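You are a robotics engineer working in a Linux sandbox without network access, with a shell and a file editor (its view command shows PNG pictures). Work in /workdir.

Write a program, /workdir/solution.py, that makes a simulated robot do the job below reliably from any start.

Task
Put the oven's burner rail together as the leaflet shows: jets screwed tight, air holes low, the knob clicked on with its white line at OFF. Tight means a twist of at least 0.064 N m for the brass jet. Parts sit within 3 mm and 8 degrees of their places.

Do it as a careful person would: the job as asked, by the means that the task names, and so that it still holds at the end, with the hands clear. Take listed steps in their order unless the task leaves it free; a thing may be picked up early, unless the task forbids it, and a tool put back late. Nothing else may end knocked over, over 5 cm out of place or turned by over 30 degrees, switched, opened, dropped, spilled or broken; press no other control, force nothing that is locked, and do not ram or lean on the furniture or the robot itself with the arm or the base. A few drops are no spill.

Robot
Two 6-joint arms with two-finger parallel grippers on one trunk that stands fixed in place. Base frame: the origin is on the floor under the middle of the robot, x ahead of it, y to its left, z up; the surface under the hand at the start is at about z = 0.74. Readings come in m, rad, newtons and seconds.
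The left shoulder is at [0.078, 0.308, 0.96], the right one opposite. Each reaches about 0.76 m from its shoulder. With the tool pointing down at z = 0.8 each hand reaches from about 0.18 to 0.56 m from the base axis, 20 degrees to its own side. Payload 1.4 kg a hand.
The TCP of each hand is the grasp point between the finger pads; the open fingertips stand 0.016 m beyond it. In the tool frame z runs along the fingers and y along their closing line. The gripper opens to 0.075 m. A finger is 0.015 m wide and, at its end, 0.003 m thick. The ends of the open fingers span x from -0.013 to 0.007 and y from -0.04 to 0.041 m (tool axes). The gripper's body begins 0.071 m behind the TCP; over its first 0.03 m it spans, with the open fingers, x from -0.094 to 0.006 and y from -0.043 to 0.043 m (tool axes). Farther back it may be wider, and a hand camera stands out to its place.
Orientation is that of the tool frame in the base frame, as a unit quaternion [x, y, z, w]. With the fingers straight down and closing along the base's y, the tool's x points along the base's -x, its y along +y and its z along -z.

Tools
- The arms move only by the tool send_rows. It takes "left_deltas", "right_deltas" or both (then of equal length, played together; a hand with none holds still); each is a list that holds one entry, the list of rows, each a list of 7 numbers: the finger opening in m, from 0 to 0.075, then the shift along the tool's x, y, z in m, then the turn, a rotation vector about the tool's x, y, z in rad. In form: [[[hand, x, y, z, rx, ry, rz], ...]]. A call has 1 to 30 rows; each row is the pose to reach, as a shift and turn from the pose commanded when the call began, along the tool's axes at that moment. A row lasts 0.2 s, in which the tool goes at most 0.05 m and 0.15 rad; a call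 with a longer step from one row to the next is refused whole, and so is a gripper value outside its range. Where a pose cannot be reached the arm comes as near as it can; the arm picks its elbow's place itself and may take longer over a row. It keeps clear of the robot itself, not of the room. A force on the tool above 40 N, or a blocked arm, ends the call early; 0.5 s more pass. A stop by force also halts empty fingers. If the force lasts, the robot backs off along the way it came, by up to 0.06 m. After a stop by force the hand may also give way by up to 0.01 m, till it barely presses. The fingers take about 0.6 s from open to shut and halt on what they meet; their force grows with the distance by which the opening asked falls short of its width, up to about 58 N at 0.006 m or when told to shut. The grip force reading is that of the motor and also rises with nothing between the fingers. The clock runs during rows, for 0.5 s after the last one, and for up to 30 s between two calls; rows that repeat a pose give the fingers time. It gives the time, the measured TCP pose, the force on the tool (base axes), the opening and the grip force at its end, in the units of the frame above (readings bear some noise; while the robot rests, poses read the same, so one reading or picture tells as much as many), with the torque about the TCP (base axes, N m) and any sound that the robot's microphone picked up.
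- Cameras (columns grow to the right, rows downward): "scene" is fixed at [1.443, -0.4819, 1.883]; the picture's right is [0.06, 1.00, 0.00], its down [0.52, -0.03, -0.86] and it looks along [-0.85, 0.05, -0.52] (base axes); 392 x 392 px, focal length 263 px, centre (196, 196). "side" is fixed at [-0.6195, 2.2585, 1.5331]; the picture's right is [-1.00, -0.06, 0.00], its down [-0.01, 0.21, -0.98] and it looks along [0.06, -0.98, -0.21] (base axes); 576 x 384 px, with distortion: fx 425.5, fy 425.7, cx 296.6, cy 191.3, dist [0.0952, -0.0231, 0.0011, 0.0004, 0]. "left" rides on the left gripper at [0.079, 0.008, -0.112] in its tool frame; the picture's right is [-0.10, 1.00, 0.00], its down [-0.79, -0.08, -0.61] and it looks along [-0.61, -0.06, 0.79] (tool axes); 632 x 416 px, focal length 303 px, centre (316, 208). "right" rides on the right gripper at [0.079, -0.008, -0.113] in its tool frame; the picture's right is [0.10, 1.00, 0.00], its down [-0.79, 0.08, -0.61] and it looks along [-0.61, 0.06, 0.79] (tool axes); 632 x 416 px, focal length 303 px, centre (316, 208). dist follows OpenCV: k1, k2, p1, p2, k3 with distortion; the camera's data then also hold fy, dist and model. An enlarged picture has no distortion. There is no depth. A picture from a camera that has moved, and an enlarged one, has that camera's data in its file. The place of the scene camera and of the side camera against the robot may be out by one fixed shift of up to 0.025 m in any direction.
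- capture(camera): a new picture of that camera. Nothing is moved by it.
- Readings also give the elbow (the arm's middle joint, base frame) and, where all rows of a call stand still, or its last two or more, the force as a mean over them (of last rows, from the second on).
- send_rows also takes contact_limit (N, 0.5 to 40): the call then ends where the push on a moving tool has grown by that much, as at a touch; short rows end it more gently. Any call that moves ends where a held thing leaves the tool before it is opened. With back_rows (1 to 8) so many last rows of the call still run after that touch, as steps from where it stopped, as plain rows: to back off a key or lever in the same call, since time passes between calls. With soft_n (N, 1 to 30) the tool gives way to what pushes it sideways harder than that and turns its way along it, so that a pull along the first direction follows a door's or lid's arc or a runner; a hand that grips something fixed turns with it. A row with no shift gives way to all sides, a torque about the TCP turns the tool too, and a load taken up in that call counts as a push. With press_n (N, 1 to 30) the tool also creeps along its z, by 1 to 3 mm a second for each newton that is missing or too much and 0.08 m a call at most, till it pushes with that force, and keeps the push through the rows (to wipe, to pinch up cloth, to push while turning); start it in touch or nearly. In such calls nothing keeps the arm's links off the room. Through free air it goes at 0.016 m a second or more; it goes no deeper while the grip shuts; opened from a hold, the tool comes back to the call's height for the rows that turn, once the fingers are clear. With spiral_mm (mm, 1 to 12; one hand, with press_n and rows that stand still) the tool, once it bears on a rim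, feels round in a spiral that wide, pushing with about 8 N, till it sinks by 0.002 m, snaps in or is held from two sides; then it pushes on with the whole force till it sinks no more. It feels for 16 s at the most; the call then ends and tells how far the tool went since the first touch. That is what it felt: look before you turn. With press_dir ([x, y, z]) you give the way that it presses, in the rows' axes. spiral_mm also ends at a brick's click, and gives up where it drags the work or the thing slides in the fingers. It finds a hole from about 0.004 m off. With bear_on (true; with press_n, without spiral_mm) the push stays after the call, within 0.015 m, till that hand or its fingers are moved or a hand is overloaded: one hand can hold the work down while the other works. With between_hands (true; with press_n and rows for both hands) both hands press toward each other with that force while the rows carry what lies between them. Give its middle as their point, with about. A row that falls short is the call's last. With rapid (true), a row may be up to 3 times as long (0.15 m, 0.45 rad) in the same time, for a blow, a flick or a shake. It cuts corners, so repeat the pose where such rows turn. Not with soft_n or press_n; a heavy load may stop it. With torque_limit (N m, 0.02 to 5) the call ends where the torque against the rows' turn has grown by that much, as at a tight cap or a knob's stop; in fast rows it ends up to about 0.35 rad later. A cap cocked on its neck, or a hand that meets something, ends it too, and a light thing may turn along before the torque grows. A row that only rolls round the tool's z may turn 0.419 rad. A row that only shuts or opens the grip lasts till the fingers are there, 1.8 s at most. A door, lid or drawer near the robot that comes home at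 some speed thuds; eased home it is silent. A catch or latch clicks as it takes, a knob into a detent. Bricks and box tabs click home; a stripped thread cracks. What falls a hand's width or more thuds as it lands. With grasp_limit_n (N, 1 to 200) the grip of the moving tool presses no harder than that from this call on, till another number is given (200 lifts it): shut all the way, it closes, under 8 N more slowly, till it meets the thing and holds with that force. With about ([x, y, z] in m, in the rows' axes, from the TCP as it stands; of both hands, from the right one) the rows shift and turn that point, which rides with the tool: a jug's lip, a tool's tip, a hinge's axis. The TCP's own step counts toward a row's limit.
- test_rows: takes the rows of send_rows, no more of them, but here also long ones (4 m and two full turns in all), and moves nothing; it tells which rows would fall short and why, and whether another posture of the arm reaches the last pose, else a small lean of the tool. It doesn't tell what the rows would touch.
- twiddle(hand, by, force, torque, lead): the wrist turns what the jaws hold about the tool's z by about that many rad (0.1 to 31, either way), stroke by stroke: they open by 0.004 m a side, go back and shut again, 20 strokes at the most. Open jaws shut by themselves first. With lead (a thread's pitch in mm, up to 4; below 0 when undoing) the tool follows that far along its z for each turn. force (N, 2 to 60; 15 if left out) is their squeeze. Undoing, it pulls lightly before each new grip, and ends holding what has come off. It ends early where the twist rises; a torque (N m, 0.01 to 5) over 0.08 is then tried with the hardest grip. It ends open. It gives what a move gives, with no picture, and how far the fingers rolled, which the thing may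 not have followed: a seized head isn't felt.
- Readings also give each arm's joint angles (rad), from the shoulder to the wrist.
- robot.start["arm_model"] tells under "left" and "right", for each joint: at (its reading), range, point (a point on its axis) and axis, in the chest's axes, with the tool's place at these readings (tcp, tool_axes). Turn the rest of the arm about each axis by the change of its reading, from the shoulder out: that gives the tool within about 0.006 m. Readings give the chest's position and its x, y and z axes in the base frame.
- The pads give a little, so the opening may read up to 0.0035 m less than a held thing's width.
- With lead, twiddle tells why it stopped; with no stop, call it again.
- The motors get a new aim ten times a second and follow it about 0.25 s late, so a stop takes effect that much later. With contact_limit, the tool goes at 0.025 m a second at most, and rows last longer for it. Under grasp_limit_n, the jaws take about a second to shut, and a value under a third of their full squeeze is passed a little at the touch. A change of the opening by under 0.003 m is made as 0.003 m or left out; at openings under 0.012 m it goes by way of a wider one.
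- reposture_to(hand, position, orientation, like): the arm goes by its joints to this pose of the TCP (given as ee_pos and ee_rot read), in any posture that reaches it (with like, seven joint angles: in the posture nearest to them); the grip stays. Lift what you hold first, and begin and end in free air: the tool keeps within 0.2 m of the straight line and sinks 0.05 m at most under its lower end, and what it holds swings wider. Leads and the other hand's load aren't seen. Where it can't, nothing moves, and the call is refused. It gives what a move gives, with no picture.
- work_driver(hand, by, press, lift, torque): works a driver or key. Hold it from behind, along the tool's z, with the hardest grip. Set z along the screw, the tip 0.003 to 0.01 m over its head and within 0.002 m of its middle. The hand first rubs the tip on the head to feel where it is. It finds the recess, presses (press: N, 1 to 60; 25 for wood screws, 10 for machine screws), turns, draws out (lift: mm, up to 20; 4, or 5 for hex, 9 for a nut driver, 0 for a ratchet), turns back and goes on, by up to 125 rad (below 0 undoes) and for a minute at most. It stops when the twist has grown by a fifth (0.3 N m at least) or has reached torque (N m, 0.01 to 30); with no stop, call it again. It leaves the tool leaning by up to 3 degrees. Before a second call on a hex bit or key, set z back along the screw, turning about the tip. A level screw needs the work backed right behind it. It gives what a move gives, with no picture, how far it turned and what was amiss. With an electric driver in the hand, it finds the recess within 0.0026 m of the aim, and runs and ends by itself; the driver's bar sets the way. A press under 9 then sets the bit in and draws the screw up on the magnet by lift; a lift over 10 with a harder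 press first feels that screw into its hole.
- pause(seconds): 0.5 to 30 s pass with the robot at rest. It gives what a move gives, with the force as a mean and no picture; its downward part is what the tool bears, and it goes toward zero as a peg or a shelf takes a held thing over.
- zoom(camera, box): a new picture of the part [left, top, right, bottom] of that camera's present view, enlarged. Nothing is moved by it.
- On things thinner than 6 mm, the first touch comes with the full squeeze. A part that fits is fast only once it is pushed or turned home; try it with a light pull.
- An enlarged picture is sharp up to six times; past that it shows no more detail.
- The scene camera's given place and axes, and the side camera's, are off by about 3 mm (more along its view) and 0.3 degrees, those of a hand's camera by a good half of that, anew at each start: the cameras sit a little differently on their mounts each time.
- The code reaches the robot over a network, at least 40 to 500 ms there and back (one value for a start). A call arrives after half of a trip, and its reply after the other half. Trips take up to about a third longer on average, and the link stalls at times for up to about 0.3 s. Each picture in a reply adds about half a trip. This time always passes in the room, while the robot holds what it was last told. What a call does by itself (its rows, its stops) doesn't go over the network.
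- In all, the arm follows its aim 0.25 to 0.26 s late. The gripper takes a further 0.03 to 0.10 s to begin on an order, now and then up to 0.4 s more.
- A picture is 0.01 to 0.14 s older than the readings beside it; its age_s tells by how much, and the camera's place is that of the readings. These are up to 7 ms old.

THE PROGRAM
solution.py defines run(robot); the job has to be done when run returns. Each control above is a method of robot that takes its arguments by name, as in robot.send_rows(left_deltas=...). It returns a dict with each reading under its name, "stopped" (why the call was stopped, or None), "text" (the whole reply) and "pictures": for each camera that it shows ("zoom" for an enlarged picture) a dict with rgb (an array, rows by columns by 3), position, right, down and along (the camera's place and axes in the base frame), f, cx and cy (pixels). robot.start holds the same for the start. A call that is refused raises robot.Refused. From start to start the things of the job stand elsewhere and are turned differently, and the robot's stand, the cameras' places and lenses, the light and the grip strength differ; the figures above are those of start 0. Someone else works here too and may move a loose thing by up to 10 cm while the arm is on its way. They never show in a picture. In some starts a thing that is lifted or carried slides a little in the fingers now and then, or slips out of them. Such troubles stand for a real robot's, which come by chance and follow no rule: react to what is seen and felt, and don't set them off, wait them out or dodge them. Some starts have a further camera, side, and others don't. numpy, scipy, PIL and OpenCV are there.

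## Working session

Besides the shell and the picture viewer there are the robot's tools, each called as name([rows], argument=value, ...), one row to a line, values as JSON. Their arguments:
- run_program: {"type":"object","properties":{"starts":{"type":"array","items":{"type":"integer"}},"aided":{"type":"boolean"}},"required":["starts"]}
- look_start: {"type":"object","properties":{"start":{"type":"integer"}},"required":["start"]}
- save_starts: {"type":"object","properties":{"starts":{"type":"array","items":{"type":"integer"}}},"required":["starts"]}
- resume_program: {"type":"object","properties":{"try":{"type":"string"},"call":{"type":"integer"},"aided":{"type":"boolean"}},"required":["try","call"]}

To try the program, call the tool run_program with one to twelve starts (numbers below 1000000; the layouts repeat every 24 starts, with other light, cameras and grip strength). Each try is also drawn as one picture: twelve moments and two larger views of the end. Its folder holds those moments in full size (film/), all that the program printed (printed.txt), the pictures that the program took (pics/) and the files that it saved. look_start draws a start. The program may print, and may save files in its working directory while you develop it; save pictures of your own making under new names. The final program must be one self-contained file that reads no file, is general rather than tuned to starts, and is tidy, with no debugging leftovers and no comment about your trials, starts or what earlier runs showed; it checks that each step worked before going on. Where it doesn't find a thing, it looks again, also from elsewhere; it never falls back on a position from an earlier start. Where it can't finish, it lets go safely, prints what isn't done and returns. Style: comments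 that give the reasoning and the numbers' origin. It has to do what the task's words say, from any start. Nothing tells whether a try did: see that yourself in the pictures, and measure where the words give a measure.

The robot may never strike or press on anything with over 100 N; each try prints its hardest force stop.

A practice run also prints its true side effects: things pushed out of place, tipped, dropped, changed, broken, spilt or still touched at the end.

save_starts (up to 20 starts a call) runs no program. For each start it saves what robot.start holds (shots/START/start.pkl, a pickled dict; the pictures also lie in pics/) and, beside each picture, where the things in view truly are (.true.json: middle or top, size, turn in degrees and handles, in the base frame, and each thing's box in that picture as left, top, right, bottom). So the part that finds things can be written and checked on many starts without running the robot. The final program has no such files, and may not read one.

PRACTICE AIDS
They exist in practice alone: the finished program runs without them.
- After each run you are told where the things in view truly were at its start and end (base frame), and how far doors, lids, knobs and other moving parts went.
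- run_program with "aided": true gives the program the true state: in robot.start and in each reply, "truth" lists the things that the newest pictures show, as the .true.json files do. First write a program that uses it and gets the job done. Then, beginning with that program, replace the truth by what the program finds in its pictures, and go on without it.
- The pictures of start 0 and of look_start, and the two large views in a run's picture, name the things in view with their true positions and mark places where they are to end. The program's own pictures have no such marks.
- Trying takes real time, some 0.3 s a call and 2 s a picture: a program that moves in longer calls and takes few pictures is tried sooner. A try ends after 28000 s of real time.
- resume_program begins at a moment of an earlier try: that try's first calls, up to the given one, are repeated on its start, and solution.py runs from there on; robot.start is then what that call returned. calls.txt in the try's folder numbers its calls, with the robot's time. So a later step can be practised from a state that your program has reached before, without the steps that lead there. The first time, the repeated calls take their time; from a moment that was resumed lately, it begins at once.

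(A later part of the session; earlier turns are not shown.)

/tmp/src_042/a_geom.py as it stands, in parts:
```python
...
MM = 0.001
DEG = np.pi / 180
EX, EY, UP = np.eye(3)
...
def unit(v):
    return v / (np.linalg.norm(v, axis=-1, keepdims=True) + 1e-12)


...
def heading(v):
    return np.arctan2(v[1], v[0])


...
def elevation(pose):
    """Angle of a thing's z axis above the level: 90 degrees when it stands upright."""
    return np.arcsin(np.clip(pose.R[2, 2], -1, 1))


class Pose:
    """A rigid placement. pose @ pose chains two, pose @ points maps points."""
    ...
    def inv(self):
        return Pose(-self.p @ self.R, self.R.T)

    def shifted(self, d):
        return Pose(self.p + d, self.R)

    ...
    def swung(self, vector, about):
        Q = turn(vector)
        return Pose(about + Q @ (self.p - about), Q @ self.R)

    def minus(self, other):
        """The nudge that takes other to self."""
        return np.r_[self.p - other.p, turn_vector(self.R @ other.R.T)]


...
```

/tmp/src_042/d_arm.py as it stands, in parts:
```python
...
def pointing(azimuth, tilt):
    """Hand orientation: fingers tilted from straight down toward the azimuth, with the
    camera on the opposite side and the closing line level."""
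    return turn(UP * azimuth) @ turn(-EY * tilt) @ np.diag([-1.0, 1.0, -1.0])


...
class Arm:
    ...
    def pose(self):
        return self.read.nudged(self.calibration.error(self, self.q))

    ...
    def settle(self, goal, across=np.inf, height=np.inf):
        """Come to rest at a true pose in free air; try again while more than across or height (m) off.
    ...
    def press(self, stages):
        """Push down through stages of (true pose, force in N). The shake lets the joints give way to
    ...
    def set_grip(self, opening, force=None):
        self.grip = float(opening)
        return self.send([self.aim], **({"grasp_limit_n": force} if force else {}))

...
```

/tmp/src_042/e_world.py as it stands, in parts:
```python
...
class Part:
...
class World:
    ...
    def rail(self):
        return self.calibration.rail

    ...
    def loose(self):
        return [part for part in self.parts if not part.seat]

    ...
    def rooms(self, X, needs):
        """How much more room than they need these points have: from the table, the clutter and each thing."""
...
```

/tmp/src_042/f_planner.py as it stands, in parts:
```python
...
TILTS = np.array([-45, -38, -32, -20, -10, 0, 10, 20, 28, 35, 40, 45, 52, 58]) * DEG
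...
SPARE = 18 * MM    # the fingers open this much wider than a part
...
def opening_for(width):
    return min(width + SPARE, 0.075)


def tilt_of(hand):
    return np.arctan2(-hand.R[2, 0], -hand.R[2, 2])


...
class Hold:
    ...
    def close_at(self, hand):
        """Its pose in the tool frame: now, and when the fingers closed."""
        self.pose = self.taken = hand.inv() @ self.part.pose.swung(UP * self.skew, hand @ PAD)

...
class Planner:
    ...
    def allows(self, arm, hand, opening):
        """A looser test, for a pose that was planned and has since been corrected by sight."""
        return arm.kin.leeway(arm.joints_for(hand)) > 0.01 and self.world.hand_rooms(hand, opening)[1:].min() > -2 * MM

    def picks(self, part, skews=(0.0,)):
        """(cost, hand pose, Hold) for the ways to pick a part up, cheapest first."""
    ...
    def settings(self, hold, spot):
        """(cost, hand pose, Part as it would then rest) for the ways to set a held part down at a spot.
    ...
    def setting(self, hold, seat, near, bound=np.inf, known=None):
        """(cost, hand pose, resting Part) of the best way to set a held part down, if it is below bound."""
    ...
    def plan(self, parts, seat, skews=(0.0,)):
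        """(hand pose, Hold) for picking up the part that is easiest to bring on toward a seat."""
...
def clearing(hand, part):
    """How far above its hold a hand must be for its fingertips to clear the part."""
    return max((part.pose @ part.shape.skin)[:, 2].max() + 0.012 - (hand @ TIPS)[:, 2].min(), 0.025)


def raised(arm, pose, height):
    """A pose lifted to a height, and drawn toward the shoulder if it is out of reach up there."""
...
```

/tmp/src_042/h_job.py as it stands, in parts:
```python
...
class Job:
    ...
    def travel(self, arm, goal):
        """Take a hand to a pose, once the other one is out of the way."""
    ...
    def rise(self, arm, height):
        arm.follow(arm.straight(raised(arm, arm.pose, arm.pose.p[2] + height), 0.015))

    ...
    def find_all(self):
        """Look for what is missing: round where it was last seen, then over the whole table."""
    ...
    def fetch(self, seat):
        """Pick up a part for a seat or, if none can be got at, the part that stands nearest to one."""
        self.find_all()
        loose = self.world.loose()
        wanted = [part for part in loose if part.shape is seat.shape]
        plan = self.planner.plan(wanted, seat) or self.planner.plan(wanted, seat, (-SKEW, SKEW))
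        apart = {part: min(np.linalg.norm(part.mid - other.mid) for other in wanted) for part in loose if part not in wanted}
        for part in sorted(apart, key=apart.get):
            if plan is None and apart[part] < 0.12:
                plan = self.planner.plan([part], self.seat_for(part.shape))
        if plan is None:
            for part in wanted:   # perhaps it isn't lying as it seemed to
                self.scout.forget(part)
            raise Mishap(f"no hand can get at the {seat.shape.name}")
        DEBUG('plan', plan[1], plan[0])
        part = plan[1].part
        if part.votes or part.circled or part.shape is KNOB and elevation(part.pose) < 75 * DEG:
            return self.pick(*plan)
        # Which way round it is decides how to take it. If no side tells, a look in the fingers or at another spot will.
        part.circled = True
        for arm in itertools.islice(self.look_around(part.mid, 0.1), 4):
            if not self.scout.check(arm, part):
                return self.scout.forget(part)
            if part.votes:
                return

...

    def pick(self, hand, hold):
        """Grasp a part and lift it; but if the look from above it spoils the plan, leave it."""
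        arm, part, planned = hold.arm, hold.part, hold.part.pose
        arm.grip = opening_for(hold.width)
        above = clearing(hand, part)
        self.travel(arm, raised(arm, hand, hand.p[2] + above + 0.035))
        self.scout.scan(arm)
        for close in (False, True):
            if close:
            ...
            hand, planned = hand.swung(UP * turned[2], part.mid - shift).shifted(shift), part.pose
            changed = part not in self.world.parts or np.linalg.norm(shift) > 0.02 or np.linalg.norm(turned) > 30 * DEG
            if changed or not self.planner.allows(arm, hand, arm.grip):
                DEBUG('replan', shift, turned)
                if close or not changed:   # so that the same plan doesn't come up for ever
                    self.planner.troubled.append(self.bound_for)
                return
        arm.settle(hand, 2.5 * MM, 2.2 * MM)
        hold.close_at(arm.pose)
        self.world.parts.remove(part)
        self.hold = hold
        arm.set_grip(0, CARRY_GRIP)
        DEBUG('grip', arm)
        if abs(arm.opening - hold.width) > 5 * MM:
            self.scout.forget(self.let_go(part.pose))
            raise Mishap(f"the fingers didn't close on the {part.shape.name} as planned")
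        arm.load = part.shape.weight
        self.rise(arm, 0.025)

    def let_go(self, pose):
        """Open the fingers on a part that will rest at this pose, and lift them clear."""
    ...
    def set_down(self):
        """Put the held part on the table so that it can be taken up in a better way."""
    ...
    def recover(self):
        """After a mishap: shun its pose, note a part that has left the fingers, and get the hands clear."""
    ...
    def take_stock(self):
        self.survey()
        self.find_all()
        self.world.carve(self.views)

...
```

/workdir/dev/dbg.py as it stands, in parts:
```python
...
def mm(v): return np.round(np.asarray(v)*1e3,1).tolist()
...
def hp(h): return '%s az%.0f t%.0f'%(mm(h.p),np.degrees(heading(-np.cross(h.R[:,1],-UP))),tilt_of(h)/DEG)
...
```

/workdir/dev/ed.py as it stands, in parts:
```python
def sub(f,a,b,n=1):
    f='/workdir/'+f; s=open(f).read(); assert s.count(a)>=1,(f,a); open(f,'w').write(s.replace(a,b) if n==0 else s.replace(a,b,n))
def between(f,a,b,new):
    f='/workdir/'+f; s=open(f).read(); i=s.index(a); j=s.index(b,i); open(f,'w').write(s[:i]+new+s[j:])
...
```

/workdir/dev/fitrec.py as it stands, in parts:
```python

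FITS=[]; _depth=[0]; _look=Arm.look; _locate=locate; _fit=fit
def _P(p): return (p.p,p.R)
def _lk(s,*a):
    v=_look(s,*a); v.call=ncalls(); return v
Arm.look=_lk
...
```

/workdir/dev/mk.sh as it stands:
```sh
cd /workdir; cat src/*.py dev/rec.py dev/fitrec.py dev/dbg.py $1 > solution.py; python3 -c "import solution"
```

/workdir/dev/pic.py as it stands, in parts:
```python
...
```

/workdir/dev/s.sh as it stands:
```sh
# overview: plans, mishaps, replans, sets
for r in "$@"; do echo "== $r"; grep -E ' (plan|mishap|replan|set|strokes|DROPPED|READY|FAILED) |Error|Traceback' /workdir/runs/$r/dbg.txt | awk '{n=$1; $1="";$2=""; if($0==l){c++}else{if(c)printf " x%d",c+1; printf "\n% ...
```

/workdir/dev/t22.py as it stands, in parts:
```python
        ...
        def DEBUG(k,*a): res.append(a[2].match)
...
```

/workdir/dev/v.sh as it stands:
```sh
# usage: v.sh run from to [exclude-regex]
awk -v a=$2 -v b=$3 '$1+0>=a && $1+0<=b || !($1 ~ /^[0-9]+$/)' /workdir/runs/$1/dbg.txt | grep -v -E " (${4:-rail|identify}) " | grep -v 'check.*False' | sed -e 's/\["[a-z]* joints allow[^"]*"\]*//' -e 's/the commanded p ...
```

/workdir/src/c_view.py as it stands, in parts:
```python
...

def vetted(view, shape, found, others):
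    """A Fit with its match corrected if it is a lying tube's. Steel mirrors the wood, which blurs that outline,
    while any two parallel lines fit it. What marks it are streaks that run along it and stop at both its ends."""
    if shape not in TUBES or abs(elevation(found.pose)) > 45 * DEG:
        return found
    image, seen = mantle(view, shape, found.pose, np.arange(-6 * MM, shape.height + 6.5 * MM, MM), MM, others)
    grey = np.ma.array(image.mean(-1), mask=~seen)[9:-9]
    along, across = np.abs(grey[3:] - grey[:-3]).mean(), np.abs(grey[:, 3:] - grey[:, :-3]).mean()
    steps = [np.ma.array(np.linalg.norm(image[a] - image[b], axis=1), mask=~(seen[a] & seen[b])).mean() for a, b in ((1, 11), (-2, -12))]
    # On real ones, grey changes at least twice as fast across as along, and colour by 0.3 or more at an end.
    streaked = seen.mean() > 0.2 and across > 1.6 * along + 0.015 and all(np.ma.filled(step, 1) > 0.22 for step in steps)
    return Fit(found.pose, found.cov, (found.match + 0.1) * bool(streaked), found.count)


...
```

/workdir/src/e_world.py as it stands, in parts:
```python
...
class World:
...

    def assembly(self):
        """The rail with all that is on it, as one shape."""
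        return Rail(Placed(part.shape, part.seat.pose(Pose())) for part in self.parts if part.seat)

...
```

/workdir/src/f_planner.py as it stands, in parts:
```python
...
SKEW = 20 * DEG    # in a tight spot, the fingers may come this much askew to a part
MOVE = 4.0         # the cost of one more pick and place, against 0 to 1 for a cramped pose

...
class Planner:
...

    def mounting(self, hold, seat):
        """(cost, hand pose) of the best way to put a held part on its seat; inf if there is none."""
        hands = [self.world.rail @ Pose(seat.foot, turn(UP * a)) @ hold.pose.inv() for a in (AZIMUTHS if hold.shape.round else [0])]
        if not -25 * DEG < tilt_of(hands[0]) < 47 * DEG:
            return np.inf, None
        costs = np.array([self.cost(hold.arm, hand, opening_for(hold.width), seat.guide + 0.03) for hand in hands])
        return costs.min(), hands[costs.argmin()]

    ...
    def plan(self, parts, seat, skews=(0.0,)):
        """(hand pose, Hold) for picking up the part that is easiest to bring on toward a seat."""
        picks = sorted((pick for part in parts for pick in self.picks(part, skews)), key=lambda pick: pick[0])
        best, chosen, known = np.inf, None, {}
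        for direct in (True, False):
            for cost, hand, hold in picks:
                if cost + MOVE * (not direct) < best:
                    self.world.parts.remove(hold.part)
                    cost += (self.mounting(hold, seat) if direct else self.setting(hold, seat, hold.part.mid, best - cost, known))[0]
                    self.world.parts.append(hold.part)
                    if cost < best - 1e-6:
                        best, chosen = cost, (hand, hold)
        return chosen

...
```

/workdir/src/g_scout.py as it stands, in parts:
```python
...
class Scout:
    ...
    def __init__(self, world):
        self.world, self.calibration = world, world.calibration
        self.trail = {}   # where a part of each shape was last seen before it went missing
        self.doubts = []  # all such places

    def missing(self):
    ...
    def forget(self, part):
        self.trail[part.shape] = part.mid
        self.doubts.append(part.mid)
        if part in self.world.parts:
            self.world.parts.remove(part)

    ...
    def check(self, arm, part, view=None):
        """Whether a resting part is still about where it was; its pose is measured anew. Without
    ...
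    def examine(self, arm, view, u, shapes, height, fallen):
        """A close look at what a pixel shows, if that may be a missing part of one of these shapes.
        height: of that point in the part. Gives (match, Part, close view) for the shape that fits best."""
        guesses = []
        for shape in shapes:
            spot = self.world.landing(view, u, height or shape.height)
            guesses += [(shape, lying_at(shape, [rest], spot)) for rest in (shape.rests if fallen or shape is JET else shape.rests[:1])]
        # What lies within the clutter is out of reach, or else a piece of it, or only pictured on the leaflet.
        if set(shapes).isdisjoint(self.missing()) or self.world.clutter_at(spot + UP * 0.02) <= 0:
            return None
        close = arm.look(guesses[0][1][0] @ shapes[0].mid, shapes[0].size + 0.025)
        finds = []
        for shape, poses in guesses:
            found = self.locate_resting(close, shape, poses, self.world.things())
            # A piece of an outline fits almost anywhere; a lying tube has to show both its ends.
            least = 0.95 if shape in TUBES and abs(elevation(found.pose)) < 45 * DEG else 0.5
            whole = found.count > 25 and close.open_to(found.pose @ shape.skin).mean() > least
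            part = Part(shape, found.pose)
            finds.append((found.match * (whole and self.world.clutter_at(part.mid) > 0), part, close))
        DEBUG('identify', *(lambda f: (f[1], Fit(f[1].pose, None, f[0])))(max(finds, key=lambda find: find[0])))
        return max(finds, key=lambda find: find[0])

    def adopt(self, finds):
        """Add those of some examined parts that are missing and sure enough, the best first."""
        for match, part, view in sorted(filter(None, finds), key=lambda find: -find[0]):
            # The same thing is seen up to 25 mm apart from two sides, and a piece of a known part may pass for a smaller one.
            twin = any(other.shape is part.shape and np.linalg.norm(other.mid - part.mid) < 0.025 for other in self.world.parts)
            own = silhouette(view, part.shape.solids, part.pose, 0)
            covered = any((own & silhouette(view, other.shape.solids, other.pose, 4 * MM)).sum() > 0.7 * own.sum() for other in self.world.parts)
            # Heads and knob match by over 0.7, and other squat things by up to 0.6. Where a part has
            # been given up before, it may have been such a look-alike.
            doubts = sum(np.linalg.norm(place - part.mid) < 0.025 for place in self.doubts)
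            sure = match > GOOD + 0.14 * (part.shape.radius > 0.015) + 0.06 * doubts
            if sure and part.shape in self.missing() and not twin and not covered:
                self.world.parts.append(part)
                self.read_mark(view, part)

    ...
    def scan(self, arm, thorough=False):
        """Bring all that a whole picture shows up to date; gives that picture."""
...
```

```bash
cd /workdir; W=120 sh dev/v.sh 042_start183 60 135 'settle|rail|hold|at|grip|vote' | awk '!/identify/ || $5>0.3'; echo ...; W=120 sh dev/v.sh 042_start183 215 295 'settle|rail|hold|at|grip|vote' | awk '!/identify/ || $5>0.4'; echo; W=150 sh dev/v.sh 042_start185 214 228 ; echo; W=120 sh dev/v.sh 042_start187 150 212 'settle|rail|hold|at|grip|vote' | awk '!/identify/ || $5>0.4'; echo; T=60 sh dev/s.sh 042_start170 | head -14
```

```text
60 97s DROPPED last mixer tube [528.0,2.4,868.7] el86
66 111s identify lomitu 0.70 n0 [473.8,-8.1,754.5] el1  true[485.0,-6.0,752.0] y1 t90
66 111s plan left brje [435.3,-8.0,760.6] az34 t35 w18
70 130s check brje 0.20 n92 [455.3,12.2,750.5] el0 (True,) true[430.0,24.0,749.0] y-60 t90
71 130s identify brje 0.72 n0 [419.4,21.2,749.3] el1  true[430.0,24.0,749.0] y-60 t90
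71 130s replan [0. 0. 0.] [0. 0. 0.]
71 130s plan left brje [414.1,18.1,760.5] az29 t40 w18
77 160s check brje 0.79 n120 [419.9,22.0,749.8] el1 (True,) true[430.0,24.0,749.0] y-60 t90
85 180s set [330.1,104.6,760.3] az30 t-38 el90
94 201s check brje 0.90 n86 [323.0,98.3,754.6] el89 (True,) true[334.0,101.0,751.0] y-109 t0
94 201s plan left brje [417.2,80.1,759.8] az-91 t45 w18
101 236s check brje 0.79 n122 [414.9,71.7,749.3] el-0 (True,) true[424.0,73.0,749.0] y89 t90
105 245s set [408.1,149.0,763.2] az45 t-32 el90
115 270s check brje 0.95 n78 [403.4,139.9,753.6] el90 (True,) true[415.0,143.0,751.0] y68 t0
122 282s identify lomitu 0.53 n0 [470.7,-8.6,750.9] el1  true[485.0,-6.0,752.0] y1 t90
128 282s identify shmitu 0.71 n0 [476.9,-20.1,745.6] el1  true[452.0,406.0,765.0] y-29 t0
132 301s identify lomitu 0.58 n0 [478.5,-5.2,750.2] el2  true[485.0,-6.0,752.0] y1 t90
...
216 462s identify shmitu 0.65 n0 [489.5,-21.7,750.6] el-3  true[452.0,406.0,765.0] y-29 t0
217 462s identify shmitu 0.43 n0 [504.3,18.1,763.4] el1  true[452.0,406.0,765.0] y-29 t0
223 484s identify lomitu 0.77 n0 [478.2,-6.9,752.0] el0  true[485.0,-6.0,752.0] y1 t90
224 484s identify lomitu 0.76 n0 [478.2,-7.2,751.7] el0  true[485.0,-6.0,752.0] y1 t90
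225 484s identify shmitu 0.51 n0 [479.4,7.0,754.6] el-1  true[452.0,406.0,765.0] y-29 t0
231 498s identify lomitu 0.75 n0 [476.2,-0.7,755.2] el-0  true[485.0,-6.0,752.0] y1 t90
232 498s identify lomitu 0.51 n0 [516.4,-49.8,779.8] el0  true[485.0,-6.0,752.0] y1 t90
233 498s identify lomitu 0.80 n0 [475.6,-0.7,756.2] el2  true[485.0,-6.0,752.0] y1 t90
235 498s identify lomitu 0.69 n0 [475.8,-2.5,755.9] el-0  true[485.0,-6.0,752.0] y1 t90
236 498s plan right lomitu [496.4,-51.8,790.5] az6 t20 w25
240 550s check lomitu 0.00 n163 [505.2,-42.8,779.4] el2 (True,) true[485.0,-6.0,752.0] y1 t90
245 554s identify lomitu 0.72 n0 [478.4,-7.6,752.9] el-0  true[485.0,-6.0,752.0] y1 t90
246 554s identify shmitu 0.66 n0 [561.4,474.1,756.0] el0  true[452.0,406.0,765.0] y-29 t0
248 554s identify lomitu 0.66 n0 [478.7,-6.9,751.1] el2  true[485.0,-6.0,752.0] y1 t90
252 569s identify lomitu 0.84 n0 [476.4,-7.6,753.3] el-0  true[485.0,-6.0,752.0] y1 t90
253 569s identify lomitu 0.85 n0 [476.4,-7.7,753.4] el-0  true[485.0,-6.0,752.0] y1 t90
255 569s identify shmitu 0.47 n0 [478.9,-18.4,751.2] el3  true[452.0,406.0,765.0] y-29 t0
259 588s identify lomitu 0.81 n0 [477.1,-6.4,753.5] el0  true[485.0,-6.0,752.0] y1 t90
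278 629s identify lomitu 0.75 n0 [476.6,-0.6,755.4] el-0  true[485.0,-6.0,752.0] y1 t90
279 629s identify lomitu 0.47 n0 [513.9,-52.1,778.2] el-3  true[485.0,-6.0,752.0] y1 t90
280 629s identify lomitu 0.80 n0 [476.0,-0.9,756.1] el2  true[485.0,-6.0,752.0] y1 t90
281 629s identify lomitu 0.51 n0 [513.5,-52.4,778.0] el-3  true[485.0,-6.0,752.0] y1 t90
289 646s identify lomitu 0.60 n0 [504.6,157.2,760.8] el-0  true[485.0,-6.0,752.0] y1 t90
289 646s plan left lomitu [519.4,158.5,771.5] az5 t20 w25
292 686s check lomitu 0.54 n162 [501.1,150.6,763.8] el-2 (True,) true[485.0,-6.0,752.0] y1 t90
295 691s check lomitu 0.00 n156 [514.8,141.4,764.6] el-2 (True,) true[485.0,-6.0,752.0] y1 t90

214 492s DROPPED last jet [627.0,94.4,831.8] el89
219 498s vote brje 1
219 498s plan left brje [618.9,132.3,797.0] az-30 t58 w18
224 516s settle [0.1,-0.8,-0.9] w0.26 op36
225 516s check brje 0.79 n143 [625.4,128.2,790.7] el-90 (True,) true[631.0,129.0,789.0] y139 t180
225 516s vote brje 2
227 519s mishap stopped in row 6 (left hand): the force on the tool passed its limit at 40 N (the readings are from after the stop); 
228 520s plan left brje [623.2,136.6,797.6] az-75 t58 w18

150 358s DROPPED middle mixer tube [568.3,247.1,860.7] el90
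158 371s identify shmitu 0.65 n0 [556.5,606.9,763.9] el-0  true[479.0,257.0,762.0] y-144 t91
165 380s identify shmitu 0.59 n0 [627.3,634.8,756.2] el0  true[479.0,257.0,762.0] y-144 t91
177 396s identify shmitu 0.63 n0 [628.1,636.6,753.1] el-1  true[479.0,257.0,762.0] y-144 t91
178 396s identify shmitu 0.61 n0 [634.2,636.6,753.0] el-0  true[479.0,257.0,762.0] y-144 t91
179 396s identify shmitu 0.61 n0 [635.0,636.7,752.9] el-0  true[479.0,257.0,762.0] y-144 t91
184 407s identify shmitu 0.60 n0 [628.2,637.8,753.7] el0  true[479.0,257.0,762.0] y-144 t91
190 414s identify shmitu 0.63 n0 [631.3,636.2,753.5] el-2  true[479.0,257.0,762.0] y-144 t91
191 414s identify shmitu 0.61 n0 [634.7,636.3,753.4] el-1  true[479.0,257.0,762.0] y-144 t91
192 414s identify shmitu 0.56 n0 [641.7,665.8,746.6] el-1  true[479.0,257.0,762.0] y-144 t91
197 423s identify shmitu 0.60 n0 [628.8,637.4,753.7] el1  true[479.0,257.0,762.0] y-144 t91
201 430s identify lomitu 0.59 n0 [466.0,674.6,760.0] el1  true[426.0,457.0,777.0] y158 t0
202 430s identify shmitu 0.63 n0 [627.0,637.4,752.9] el0  true[479.0,257.0,762.0] y-144 t91
203 430s identify shmitu 0.44 n0 [637.8,645.7,749.6] el-0  true[479.0,257.0,762.0] y-144 t91
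208 438s identify shmitu 0.52 n0 [629.7,637.5,746.8] el-1  true[479.0,257.0,762.0] y-144 t91
209 438s identify shmitu 0.83 n0 [474.3,255.2,763.3] el-1  true[479.0,257.0,762.0] y-144 t91
210 438s plan left shmitu [476.7,251.5,774.2] az-57 t20 w25

== 042_start170

42 plan L lomitu [385,254,806] az-15 t20 w25
46 plan L lomitu [381,254,809] az-15 t20 w25
58 DROPPED last mixer tube [461,298,870] el89
120 plan L lomitu [246,349,765] az49 t-0 w25
132 set [353,275,763] az-60 t0 el-0
142 plan L lomitu [368,251,762] az-60 t45 w25
152 set [417,429,768] az105 t-38 el90
162 plan L lomitu [420,423,809] az15 t20 w25
174 READY last mixer tube 5
174 set [355,301,805] az-30 t20 el90
183 plan L shmitu [270,485,791] az105 t20 w25
186 plan L shmitu [270,485,790] az105 t20 w25
```

```bash
cd /workdir; python3 dev/pic.py /tmp/a.png 4 0.6 042_start183:64,65,66,70 042_start185:218,222,225 042_start187:153,154,155 042_start170:62,63
```

```text
(no output)
```

View /tmp/a.png

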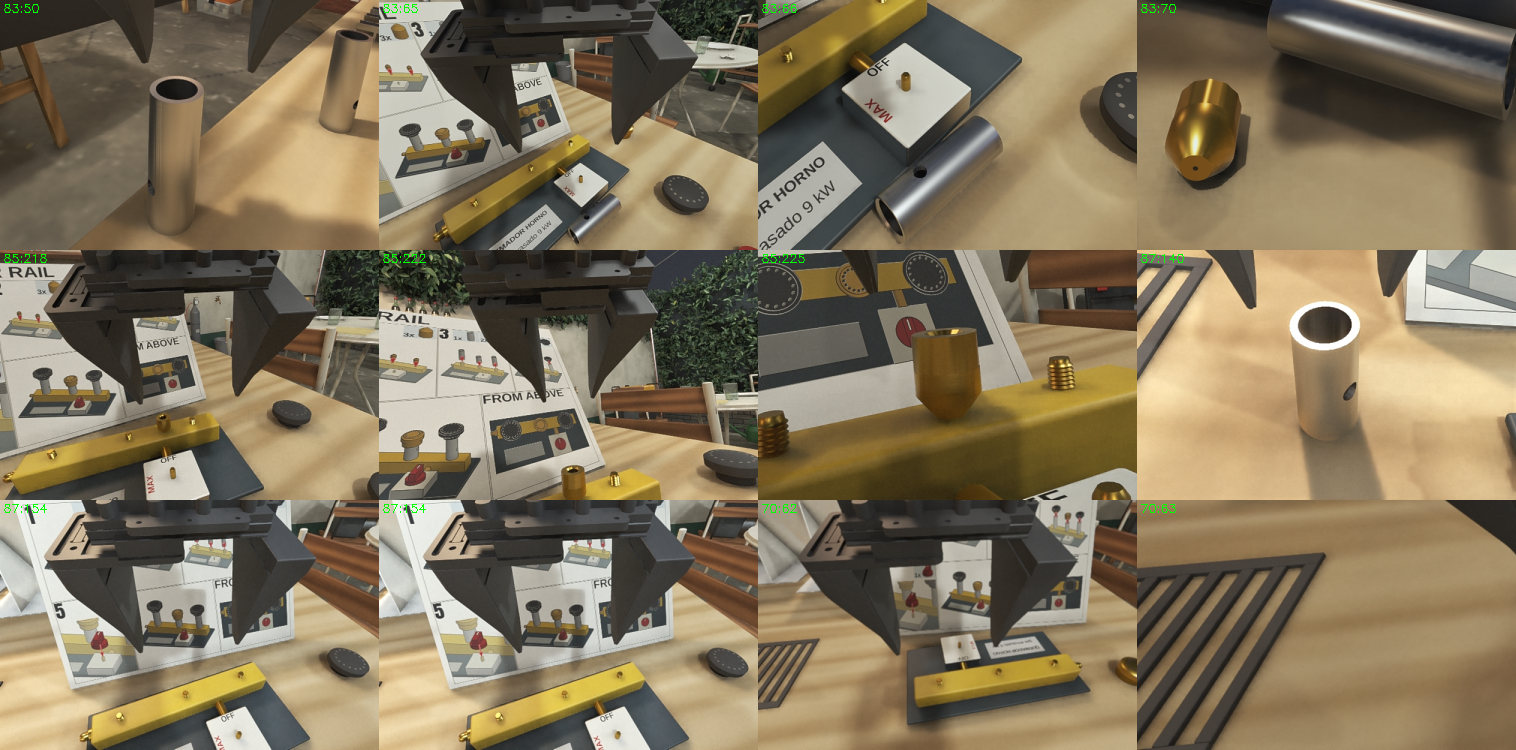

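```bash
cd /workdir; W=120 sh dev/v.sh 042_start170 58 122 'settle|rail|hold|at|grip|vote' | awk '!/identify/ || $5>0.3' | head -20;  W=120 sh dev/v.sh 042_start170 238 245 'settle|rail|hold|at|grip|vote'; python3 dev/rep.py runs/042_start185 226 227 | cut -c1-400; grep -c . runs/042_start185/dbg.txt;  W=150 sh dev/v.sh 042_start185 228 238
```

```text
58 93s DROPPED last mixer tube [461.3,298.4,870.0] el89
79 145s identify shmitu 0.35 n0 [493.6,559.5,761.4] el89  true[280.0,488.0,765.0] y53 t0
84 159s check brje 0.16 n144 [267.5,332.4,750.8] el0 (True,) true[291.0,287.0,749.0] y46 t90
85 159s identify shmitu 0.31 n0 [500.9,284.5,773.4] el89  true[280.0,488.0,765.0] y53 t0
87 159s identify smbuhe 0.75 n0 [472.6,1.0,753.1] el89  true[482.0,6.0,753.0] y94 t0
89 159s identify brje 0.67 n0 [282.1,284.3,749.3] el0  true[291.0,287.0,749.0] y46 t90
90 159s identify brje 0.49 n0 [506.8,284.1,757.9] el-1  true[357.0,393.0,749.0] y46 t90
91 159s identify brje 0.55 n0 [500.3,247.6,757.4] el1  true[357.0,393.0,749.0] y46 t90
92 159s identify brje 0.47 n0 [500.6,283.6,758.2] el3  true[357.0,393.0,749.0] y46 t90
93 159s identify brje 0.50 n0 [504.5,247.2,756.5] el-4  true[357.0,393.0,749.0] y46 t90
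94 159s identify lomitu 0.39 n0 [484.8,215.9,815.4] el88  true[261.0,366.0,753.0] y159 t90
95 159s identify lomitu 0.38 n0 [484.8,215.4,815.3] el88  true[261.0,366.0,753.0] y159 t90
118 222s identify lomitu 0.82 n0 [252.2,364.5,754.5] el1  true[261.0,366.0,753.0] y159 t90
120 222s plan left lomitu [246.8,349.1,765.2] az49 t-0 w25
238 526s DROPPED middle jet [351.9,387.6,779.8] el-4
243 533s identify brje 0.66 n0 [339.9,411.4,750.3] el90  true[347.0,413.0,751.0] y122 t0
243 533s plan left brje [339.2,411.4,761.3] az-0 t10 w18
226 send_rows left {'n': 20, 'g': 0.036} t 518.0 [624.8, 128.0, 801.9] F [1.4, -0.5, 0.9] T [0.03, 0.0, 0.0] op 0.036 0.1 stopped in row 6 (left hand): the force on the tool passed its limit at 40 N (the readings are from after the stop); the commanded pose is now the measured one ["left joints allow a turn about the tool's z of: [1.92, -2.094]", 'stops so far: 1, the hardest at 40 N', 'stopped in
227 reposture_to left {'hand': 'left', 'position': [0.6248, 0.128, 0.8019], 'like': [0.237, 0.869, 0.0, 1.658, -0.398, 1.342, -0.087], 'orientation': [0.19506301553266972, 0.8482740367779686, -0.1360439492945799, 0.4731528530612963]} t 518.9 [624.9, 128.5, 802.0] F [-0.3, 0.1, 0.2] T [-0.02, 0.0, 0.03] op 0.036 0.1 None ['stops so far: 1, the hardest at 40 N']
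228
228 520s plan left brje [623.2,136.6,797.6] az-75 t58 w18
233 536s settle [-0.3,-0.0,-4.1] w0.07 op36
234 536s check brje 0.75 n146 [624.9,129.1,790.8] el-90 (True,) true[631.0,129.0,789.0] y139 t180
234 536s vote brje 2
236 543s settle [-0.5,-0.3,-0.2] w-0.23 op36
237 544s grip 17.1 35.1
238 546s set [396.2,14.5,758.0] az-120 t-32 el-0
```

```bash
cd /workdir; export OMP_NUM_THREADS=1; cat > /tmp/e.py <<'EOF'
exec(open('/workdir/dev/ed.py').read())
sub(F,"MOVE = 4.0 ","RAKE = 25 * MM     # so far from a wall, a finger fits behind a part\nMOVE = 4.0 ")
sub(F,'''    def mounting(self, hold, seat):''','''    def raking(self, part):
        """(Hold, hand pose, shift from there) by which one of the open fingers rolls a lying part away from
        what it lies against. None unless it is walled in, that is, moving other parts wouldn't free it."""
        with self.world.without(self.world.loose()):
            if not part.shape.round or abs(elevation(part.pose)) > 30 * DEG or self.picks(part):
                return None
        ways = []
        with self.world.without([part]):
            for away in np.outer((1, -1), unit(np.cross(part.pose.R[:, 2], UP))):
                freed = Part(part.shape, part.pose.shifted(away * RAKE))
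                if self.world.rooms(freed.pose @ part.shape.skin + UP * 3 * MM, np.zeros(len(part.shape.skin))).min() > 0:
                    for cost, hand, hold in self.picks(freed):
                        end = hand.shifted(away * SPARE / 2 + UP * 3 * MM)
                        for lift in np.arange(0, 2 * part.shape.radius + 4 * MM, 2 * MM):   # the finger starts over the wall
                            pull = away * RAKE - UP * lift
                            more = sum(self.cost(hold.arm, pose, opening_for(hold.width), 0.03) for pose in (end.shifted(-pull), end))
                            ways.append((cost + more + lift / (4 * MM), hold, end.shifted(-pull), pull))
        cost, *way = min(ways, key=lambda way: way[0], default=[np.inf])
        return way if np.isfinite(cost) else None

    def mounting(self, hold, seat):''')
sub(F,'''                    self.world.parts.remove(hold.part)
                    cost += (self.mounting(hold, seat) if direct else self.setting(hold, seat, hold.part.mid, best - cost, known))[0]
                    self.world.parts.append(hold.part)
''','''                    with self.world.without([hold.part]):
                        cost += (self.mounting(hold, seat) if direct else self.setting(hold, seat, hold.part.mid, best - cost, known))[0]
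''')
sub(E,'''    def assembly(self):''','''    @contextlib.contextmanager
    def without(self, parts):
        """For planning: the world as it would be with these parts taken away."""
        everything, self.parts = self.parts, [part for part in self.parts if part not in parts]
        try:
            yield
        finally:
            self.parts = everything

    def assembly(self):''')
sub(G,'''        self.trail = {}   # where a part of each shape was last seen before it went missing
        self.doubts = []  # all such places
''','''        self.trail = {}    # where a part of each shape first went missing since one was last held
        self.doubts = []   # all places at which one went missing
''')
sub(G,"self.trail[part.shape] = part.mid","self.trail.setdefault(part.shape, part.mid)")
sub(G,'''            # Heads and knob match by over 0.7, and other squat things by up to 0.6. Where a part has
            # been given up before, it may have been such a look-alike.
''','''            # Heads, knob and lying tubes match by over 0.7, and their look-alikes by up to 0.6. Where a
            # part has been given up before, it may have been one of those.
''')
sub(G,"0.14 * (part.shape.radius > 0.015)","0.14 * (part.shape.radius > 0.015 or lying_tube(part.shape, part.pose))")
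sub(G,"least = 0.95 if shape in TUBES and abs(elevation(found.pose)) < 45 * DEG else 0.5","least = 0.95 if lying_tube(shape, found.pose) else 0.5")
sub(C,'''def vetted(view''','''def lying_tube(shape, pose):
    return shape in TUBES and abs(elevation(pose)) < 45 * DEG


def vetted(view''')
sub(C,"    if shape not in TUBES or abs(elevation(found.pose)) > 45 * DEG:\n","    if not lying_tube(shape, found.pose):\n")
sub(H,'''        apart = {part: min(''','''        for part in wanted if plan is None else []:
            if way := self.planner.raking(part):
                return self.rake(part, *way)
        apart = {part: min(''')
between(H,'''    def pick(self, hand, hold):''','''        hold.close_at(arm.pose)''','''    def approach(self, arm, part, hand):
        """Come down to a pose that was planned about a part, corrected by two looks from above.
        Gives that pose; or None if what they show spoils the plan."""
        planned, above = part.pose, clearing(hand, part)
        self.travel(arm, raised(arm, hand, hand.p[2] + above + 0.035))
        self.scout.scan(arm)
        for close in (False, True):
            if close:
                arm.settle(hand.shifted(UP * above))
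                if not self.scout.check(arm, part):
                    self.scout.forget(part)
            # The hand follows the part's shift and its turn about the upright.
            shift, turned = part.mid - planned @ part.shape.mid, part.pose.minus(planned)[3:]
            hand, planned = hand.swung(UP * turned[2], part.mid - shift).shifted(shift), part.pose
            changed = part not in self.world.parts or np.linalg.norm(shift) > 0.02 or np.linalg.norm(turned) > 30 * DEG
            if changed or not self.planner.allows(arm, hand, arm.grip):
                DEBUG('replan', shift, turned)
                if close or not changed:   # so that the same plan doesn't come up for ever
                    self.planner.troubled.append(self.bound_for)
                return None
        arm.settle(hand, 2.5 * MM, 2.2 * MM)
        return hand

    def rake(self, part, hold, hand, pull):
        """Draw a part away from a wall: one finger goes off the wall's edge, down behind the part, and on."""
        arm, hold.arm.grip = hold.arm, opening_for(hold.width)
        DEBUG('rake', arm.side, hp(hand), mm(pull))
        if hand := self.approach(arm, part, hand):
            arm.press([(hand.shifted(pull * (on, on, down)), 0) for on, down in ((0.15, 0.1), (0.25, 0.6), (0.45, 1), (0.7, 1), (1, 1))])
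            DEBUG('at', arm, hand.shifted(pull))
            part.pose = part.pose.shifted(0.7 * pull * (1, 1, 0))
            self.rise(arm, clearing(arm.pose, part) + 0.01)
            if not self.scout.check(arm, part):
                self.scout.forget(part)

    def pick(self, hand, hold):
        arm, part = hold.arm, hold.part
        arm.grip = opening_for(hold.width)
        if not self.approach(arm, part, hand):
            return
''')
sub(H,'''        arm.load = part.shape.weight
''','''        arm.load = part.shape.weight
        self.scout.trail.pop(part.shape, None)
''')
EOF
cat dev/ed.py; python3 /tmp/e.py; grep -n -A16 'def pick' src/h_job.py
```

```text
def sub(f,a,b,n=1):
    f='/workdir/'+f; s=open(f).read(); assert s.count(a)>=1,(f,a); open(f,'w').write(s.replace(a,b) if n==0 else s.replace(a,b,n))
def between(f,a,b,new):
    f='/workdir/'+f; s=open(f).read(); i=s.index(a); j=s.index(b,i); open(f,'w').write(s[:i]+new+s[j:])
A,B,C,D,E,F,G,H=['src/'+x+'.py' for x in 'a_geom b_shapes c_view d_arm e_world f_planner g_scout h_job'.split()]
156:    def pick(self, hand, hold):
157-        arm, part = hold.arm, hold.part
158-        arm.grip = opening_for(hold.width)
159-        if not self.approach(arm, part, hand):
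160-            return
161-        hold.close_at(arm.pose)
162-        self.world.parts.remove(part)
163-        self.hold = hold
164-        arm.set_grip(0, CARRY_GRIP)
165-        DEBUG('grip', arm)
166-        if abs(arm.opening - hold.width) > 5 * MM:
167-            self.scout.forget(self.let_go(part.pose))
168-            raise Mishap(f"the fingers didn't close on the {part.shape.name} as planned")
169-        arm.load = part.shape.weight
170-        self.scout.trail.pop(part.shape, None)
171-        self.rise(arm, 0.025)
172-
```

```bash
cd /workdir; export OMP_NUM_THREADS=1; cat > dev/x_rake.py <<'EOF'

import types
def lay(job,shape,at,n):
    W,P=job.world,job.planner
    spot=W.rail@(np.array(at)*MM+np.array(n)*(shape.radius+0.026)); best=(np.inf,)
    for part in [p for p in W.loose() if p.shape is shape]:
        picks=P.picks(part)
        with W.without([part]):
            for cost,hand,hold in picks:
                if shape in TUBES and abs(tilt_of(hand))<37*DEG: continue
                for c,h,then in P.settings(hold,spot):
                    if abs(then.pose.R[:,2]@W.rail.R[:,0])>.985 and cost+c<best[0]: best=cost+c,hand,hold,h,then
    if len(best)==1: return None
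    _,hand,hold,h,then=best; arm=hold.arm
    job.pick(hand,hold)
    if not job.hold: return None
    job.travel(arm,h.shifted(UP*.03)); arm.settle(h.shifted(UP*.003)); part=job.let_go(then.pose)
    if not job.scout.check(arm,part): job.scout.forget(part); job.find_all(); part=W.parts[-1]
    N=W.rail.R@np.array(n,float); gap=(part.mid-W.rail@(np.array(at)*MM))@N-shape.radius
    hands=[Pose(np.r_[(part.mid+N*(shape.radius+.012))[:2],spot[2]+.024],pointing(heading(W.rail.R[:,0])+a,t)) for a in (0,np.pi) for t in TILTS if abs(t)<45*DEG]
    c,arm,h=min(((P.cost(a,h,0.0,.04),a,h) for a in job.arms for h in hands),key=lambda e:e[0])
    if not np.isfinite(c): return None
    job.travel(arm,h.shifted(UP*.04)); arm.set_grip(0.001); arm.settle(h)
    arm.press([(h.shifted(-N*(gap+.009)*k/8),0) for k in range(1,9)]); job.rise(arm,.05); arm.set_grip(.075)
    part.pose=part.pose.shifted(-N*gap); job.scout.forget(part)
    return part
def main(robot):
    job=Job(robot); job.take_stock(); W,P=job.world,job.planner
    front=-1 if W.rail.R[0,1]>0 else 1
    cases=[(3,(42,-65,0),(0,-1,0)),(4,(-60,12.7,9.7),(0,-1,0)),(0,(-60,-65,0),(0,-1,0))] if front<0 else [(3,(0,65,0),(0,1,0)),(4,(-60,12.7,9.7),(0,-1,0)),(0,(-60,12.7,9.7),(0,-1,0))]
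    for k,at,n in cases:
        seat=job.seats[k]; part=None
        for _ in range(2):
            try: part=part or lay(job,seat.shape,at,n)
            except Mishap as m:
                DEBUG('mishap',m); job.recover()
                if job.hold: job.set_down()
                job.find_all()
        if not part: DEBUG('FAILED','to lay',seat.name); continue
        for other in W.loose():
            if other.shape is seat.shape: other.seat=types.SimpleNamespace(pose=lambda rail,rel=W.rail.inv()@other.pose:rail@rel)
        DEBUG('DROPPED',seat.name,mm(part.mid)); P.troubled.clear()
        for n in range(8):
            try:
                if job.hold: DEBUG('READY',seat.name,n); job.set_down(); break
                job.fetch(seat)
            except Mishap as m:
                DEBUG('mishap',m); job.recover()
                if job.searches>=2: return
        else: DEBUG('FAILED',seat.name); return
EOF
sed -i 's/(plan|mishap|/(plan|rake|mishap|/' dev/s.sh; sh dev/mk.sh dev/x_rake.py
```

```text
(no output)
```

run_program(starts=[183,168,165,179], aided=true)

```text
start 183: the program ran to its end; ended at 664 s after 281 calls; force stops 0; side effects: none; picture: runs/043_start183/film.png
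truly, at the start (base frame, m): burner rail middle [0.562, 0.027, 0.763], turned -84.0 degrees; long mixer tube middle [0.307, 0.118, 0.777], turned 69.0 degrees; large burner head middle [0.431, -0.128, 0.753], turned -15.0 degrees; short mixer tube middle [0.452, 0.406, 0.765], turned -29.0 degrees; small burner head middle [0.593, -0.198, 0.753], turned 78.0 degrees; long mixer tube middle [0.354, 0.263, 0.777], turned -16.0 degrees; large burner head middle [0.351, -0.003, 0.753], turned -143.0 degrees; brass jet middle [0.506, 0.261, 0.749], turned 56.0 degrees; brass jet middle [0.424, 0.073, 0.749], turned 89.0 degrees; brass jet middle [0.448, -0.006, 0.749], turned -151.0 degrees; gas knob middle [0.342, -0.108, 0.753], turned -37.0 degrees; grill bar middle [0.415, 0.505, 0.75], turned -90.0 degrees; grill bar middle [0.415, 0.555, 0.75], turned -90.0 degrees; grill bar middle [0.415, 0.605, 0.75], turned -90.0 degrees; grease cup middle [0.4, 0.7, 0.758], turned -90.0 degrees; coal grate middle [0.611, 0.505, 0.751], turned -90.0 degrees
truly, at the end (base frame, m): burner rail middle [0.562, 0.027, 0.763], turned -84.0 degrees; long mixer tube middle [0.489, -0.024, 0.752], turned -174.0 degrees; large burner head middle [0.431, -0.128, 0.753], turned -15.0 degrees; short mixer tube middle [0.41, 0.18, 0.765], turned 75.0 degrees; small burner head middle [0.593, -0.198, 0.753], turned 78.0 degrees; long mixer tube middle [0.354, 0.263, 0.777], turned -16.0 degrees; large burner head middle [0.351, -0.003, 0.753], turned -143.0 degrees; brass jet middle [0.415, 0.083, 0.751], turned -124.0 degrees; brass jet middle [0.332, 0.101, 0.751], turned 76.0 degrees; gas knob middle [0.342, -0.108, 0.753], turned -37.0 degrees; leaflet middle [0.764, 0.101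, 0.873], turned -89.0 degrees; grill bar middle [0.415, 0.505, 0.75], turned -90.0 degrees
mem 415 mishaps 1 wall 686 cpu 106

start 168: the program ran to its end; ended at 944 s after 380 calls; force stops 0; side effects: none; picture: runs/043_start168/film.png
truly, at the start (base frame, m): burner rail middle [0.495, 0.022, 0.763], turned -95.0 degrees; long mixer tube middle [0.425, 0.328, 0.777], turned -103.0 degrees; large burner head middle [0.506, -0.181, 0.753], turned -34.0 degrees; short mixer tube middle [0.314, 0.103, 0.765], turned 172.0 degrees; small burner head middle [0.32, -0.107, 0.753], turned -139.0 degrees; long mixer tube middle [0.334, 0.275, 0.777], turned 107.0 degrees; large burner head middle [0.424, -0.285, 0.753], turned 118.0 degrees; brass jet middle [0.387, 0.069, 0.749], turned -63.0 degrees; brass jet middle [0.334, 0.005, 0.749], turned 71.0 degrees; brass jet middle [0.369, 0.113, 0.749], turned 5.0 degrees; gas knob middle [0.25, 0.064, 0.753], turned -151.0 degrees; leaflet middle [0.704, 0.081, 0.873], turned -94.0 degrees; grill bar middle [0.365, 0.455, 0.75], turned -90.0 degrees
truly, at the end (base frame, m): burner rail middle [0.495, 0.022, 0.763], turned -95.0 degrees; long mixer tube middle [0.425, 0.328, 0.777], turned -103.0 degrees; large burner head middle [0.506, -0.181, 0.753], turned -34.0 degrees; short mixer tube middle [0.427, 0.225, 0.765], turned -179.0 degrees; small burner head middle [0.32, -0.107, 0.753], turned -139.0 degrees; long mixer tube middle [0.415, -0.005, 0.752], turned 175.0 degrees; large burner head middle [0.424, -0.285, 0.753], turned 118.0 degrees; brass jet middle [0.384, 0.067, 0.749], turned -149.0 degrees; brass jet middle [0.347, 0.208, 0.751], turned 91.0 degrees; brass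 jet middle [0.415, 0.076, 0.749], turned -5.0 degrees; leaflet middle [0.704, 0.081, 0.873], turned -94.0 degrees; grill bar middle [0.365, 0.455, 0.75], turned -90.0 degrees; coal grate middle [0.561, 0.455, 0.751], turned -90.0 degrees; grill bar middle [0.365, 0.505, 0.75], turned -90.0 degrees
mem 413 mishaps 7 wall 1100 cpu 272

start 165: the program ran to its end; ended at 1116 s after 427 calls; force stops 0; side effects: none; picture: runs/043_start165/film.png
truly, at the start (base frame, m): burner rail middle [0.507, 0.074, 0.763], turned 95.0 degrees; long mixer tube middle [0.404, 0.341, 0.777], turned 128.0 degrees; large burner head middle [0.369, -0.081, 0.753], turned 116.0 degrees; short mixer tube middle [0.333, 0.341, 0.765], turned 87.0 degrees; small burner head middle [0.572, -0.146, 0.753], turned 61.0 degrees; long mixer tube middle [0.311, 0.29, 0.777], turned -19.0 degrees; large burner head middle [0.308, 0.062, 0.753], turned 140.0 degrees; brass jet middle [0.502, 0.256, 0.749], turned 92.0 degrees; brass jet middle [0.366, 0.159, 0.749], turned -154.0 degrees; brass jet middle [0.401, 0.081, 0.749], turned -39.0 degrees; gas knob middle [0.292, -0.023, 0.753], turned 47.0 degrees; grill bar middle [0.365, 0.505, 0.75], turned -90.0 degrees; leaflet middle [0.71, 0.113, 0.873], turned -89.0 degrees; grill bar middle [0.365, 0.555, 0.75], turned -90.0 degrees; coal grate middle [0.561, 0.505, 0.751], turned -90.0 degrees
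truly, at the end (base frame, m): burner rail middle [0.507, 0.074, 0.763], turned 95.0 degrees; long mixer tube middle [0.428, 0.07, 0.752], turned -175.0 degrees; large burner head middle [0.373, -0.036, 0.753], turned 117.0 degrees; short mixer tube middle [0.427, 0.325, 0.752], turned 76.0 degrees; small burner head middle [0.572, -0.146, 0.753], turned 61.0 degrees; long mixer tube middle [0.311, 0.29, 0.777], turned -19.0 degrees; large burner head middle [0.308, 0.062, 0.753], turned 140.0 degrees; brass jet middle [0.333, 0.167, 0.751], turned 45.0 degrees; brass jet middle [0.398, 0.083, 0.749], turned -124.0 degrees; gas knob middle [0.292, -0.023, 0.753], turned 47.0 degrees; grill bar middle [0.365, 0.505, 0.75], turned -90.0 degrees; grill bar middle [0.365, 0.555, 0.75], turned -90.0 degrees; grill bar middle [0.365, 0.605, 0.75], turned -90.0 degrees; grease cup middle [0.35, 0.7, 0.758], turned -90.0 degrees; leaflet middle [0.71, 0.113, 0.873], turned -89.0 degrees; grease gutter middle [0.285, 0.8, 0.748], turned -90.0 degrees
mem 426 mishaps 3 wall 1321 cpu 317

start 179: the program ran to its end; ended at 439 s after 199 calls; force stops 0; side effects: none; picture: runs/043_start179/film.png
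truly, at the start (base frame, m): burner rail middle [0.429, 0.154, 0.763], turned -88.0 degrees; long mixer tube middle [0.29, 0.354, 0.777], turned 4.0 degrees; large burner head middle [0.258, 0.023, 0.753], turned 173.0 degrees; short mixer tube middle [0.279, 0.194, 0.765], turned -139.0 degrees; small burner head middle [0.275, -0.088, 0.753], turned -24.0 degrees; long mixer tube middle [0.535, 0.191, 0.777], turned -39.0 degrees; large burner head middle [0.416, -0.074, 0.753], turned -104.0 degrees; brass jet middle [0.285, 0.301, 0.749], turned 137.0 degrees; brass jet middle [0.278, 0.146, 0.749], turned -69.0 degrees; gas knob middle [0.308, 0.094, 0.753], turned -80.0 degrees; leaflet middle [0.667, 0.202, 0.873], turned -90.0 degrees; grill bar middle [0.315, 0.605, 0.75], turned -90.0 degrees; coal grate middle [0.511, 0.605, 0.751], turned -90.0 degrees
truly, at the end (base frame, m): burner rail middle [0.429, 0.154, 0.763], turned -88.0 degrees; long mixer tube middle [0.325, 0.11, 0.753], turned -179.0 degrees; large burner head middle [0.258, 0.023, 0.753], turned 173.0 degrees; short mixer tube middle [0.428, 0.21, 0.762], turned -178.0 degrees; small burner head middle [0.275, -0.088, 0.753], turned -24.0 degrees; long mixer tube middle [0.535, 0.191, 0.777], turned -39.0 degrees; large burner head middle [0.416, -0.074, 0.753], turned -104.0 degrees; brass jet middle [0.241, 0.064, 0.749], turned -105.0 degrees; gas knob middle [0.292, 0.098, 0.753], turned -79.0 degrees; leaflet middle [0.667, 0.202, 0.873], turned -90.0 degrees; coal grate middle [0.511, 0.605, 0.751], turned -90.0 degrees; grill bar middle [0.315, 0.605, 0.75], turned -90.0 degrees
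truly, parts that move: mailer tuck flap turns from 90 (shut) to 0 (open) degrees: -0 at the start, -0 to -0 on the way, -0 at the end
mem 418 mishaps 0 wall 437 cpu 52
```

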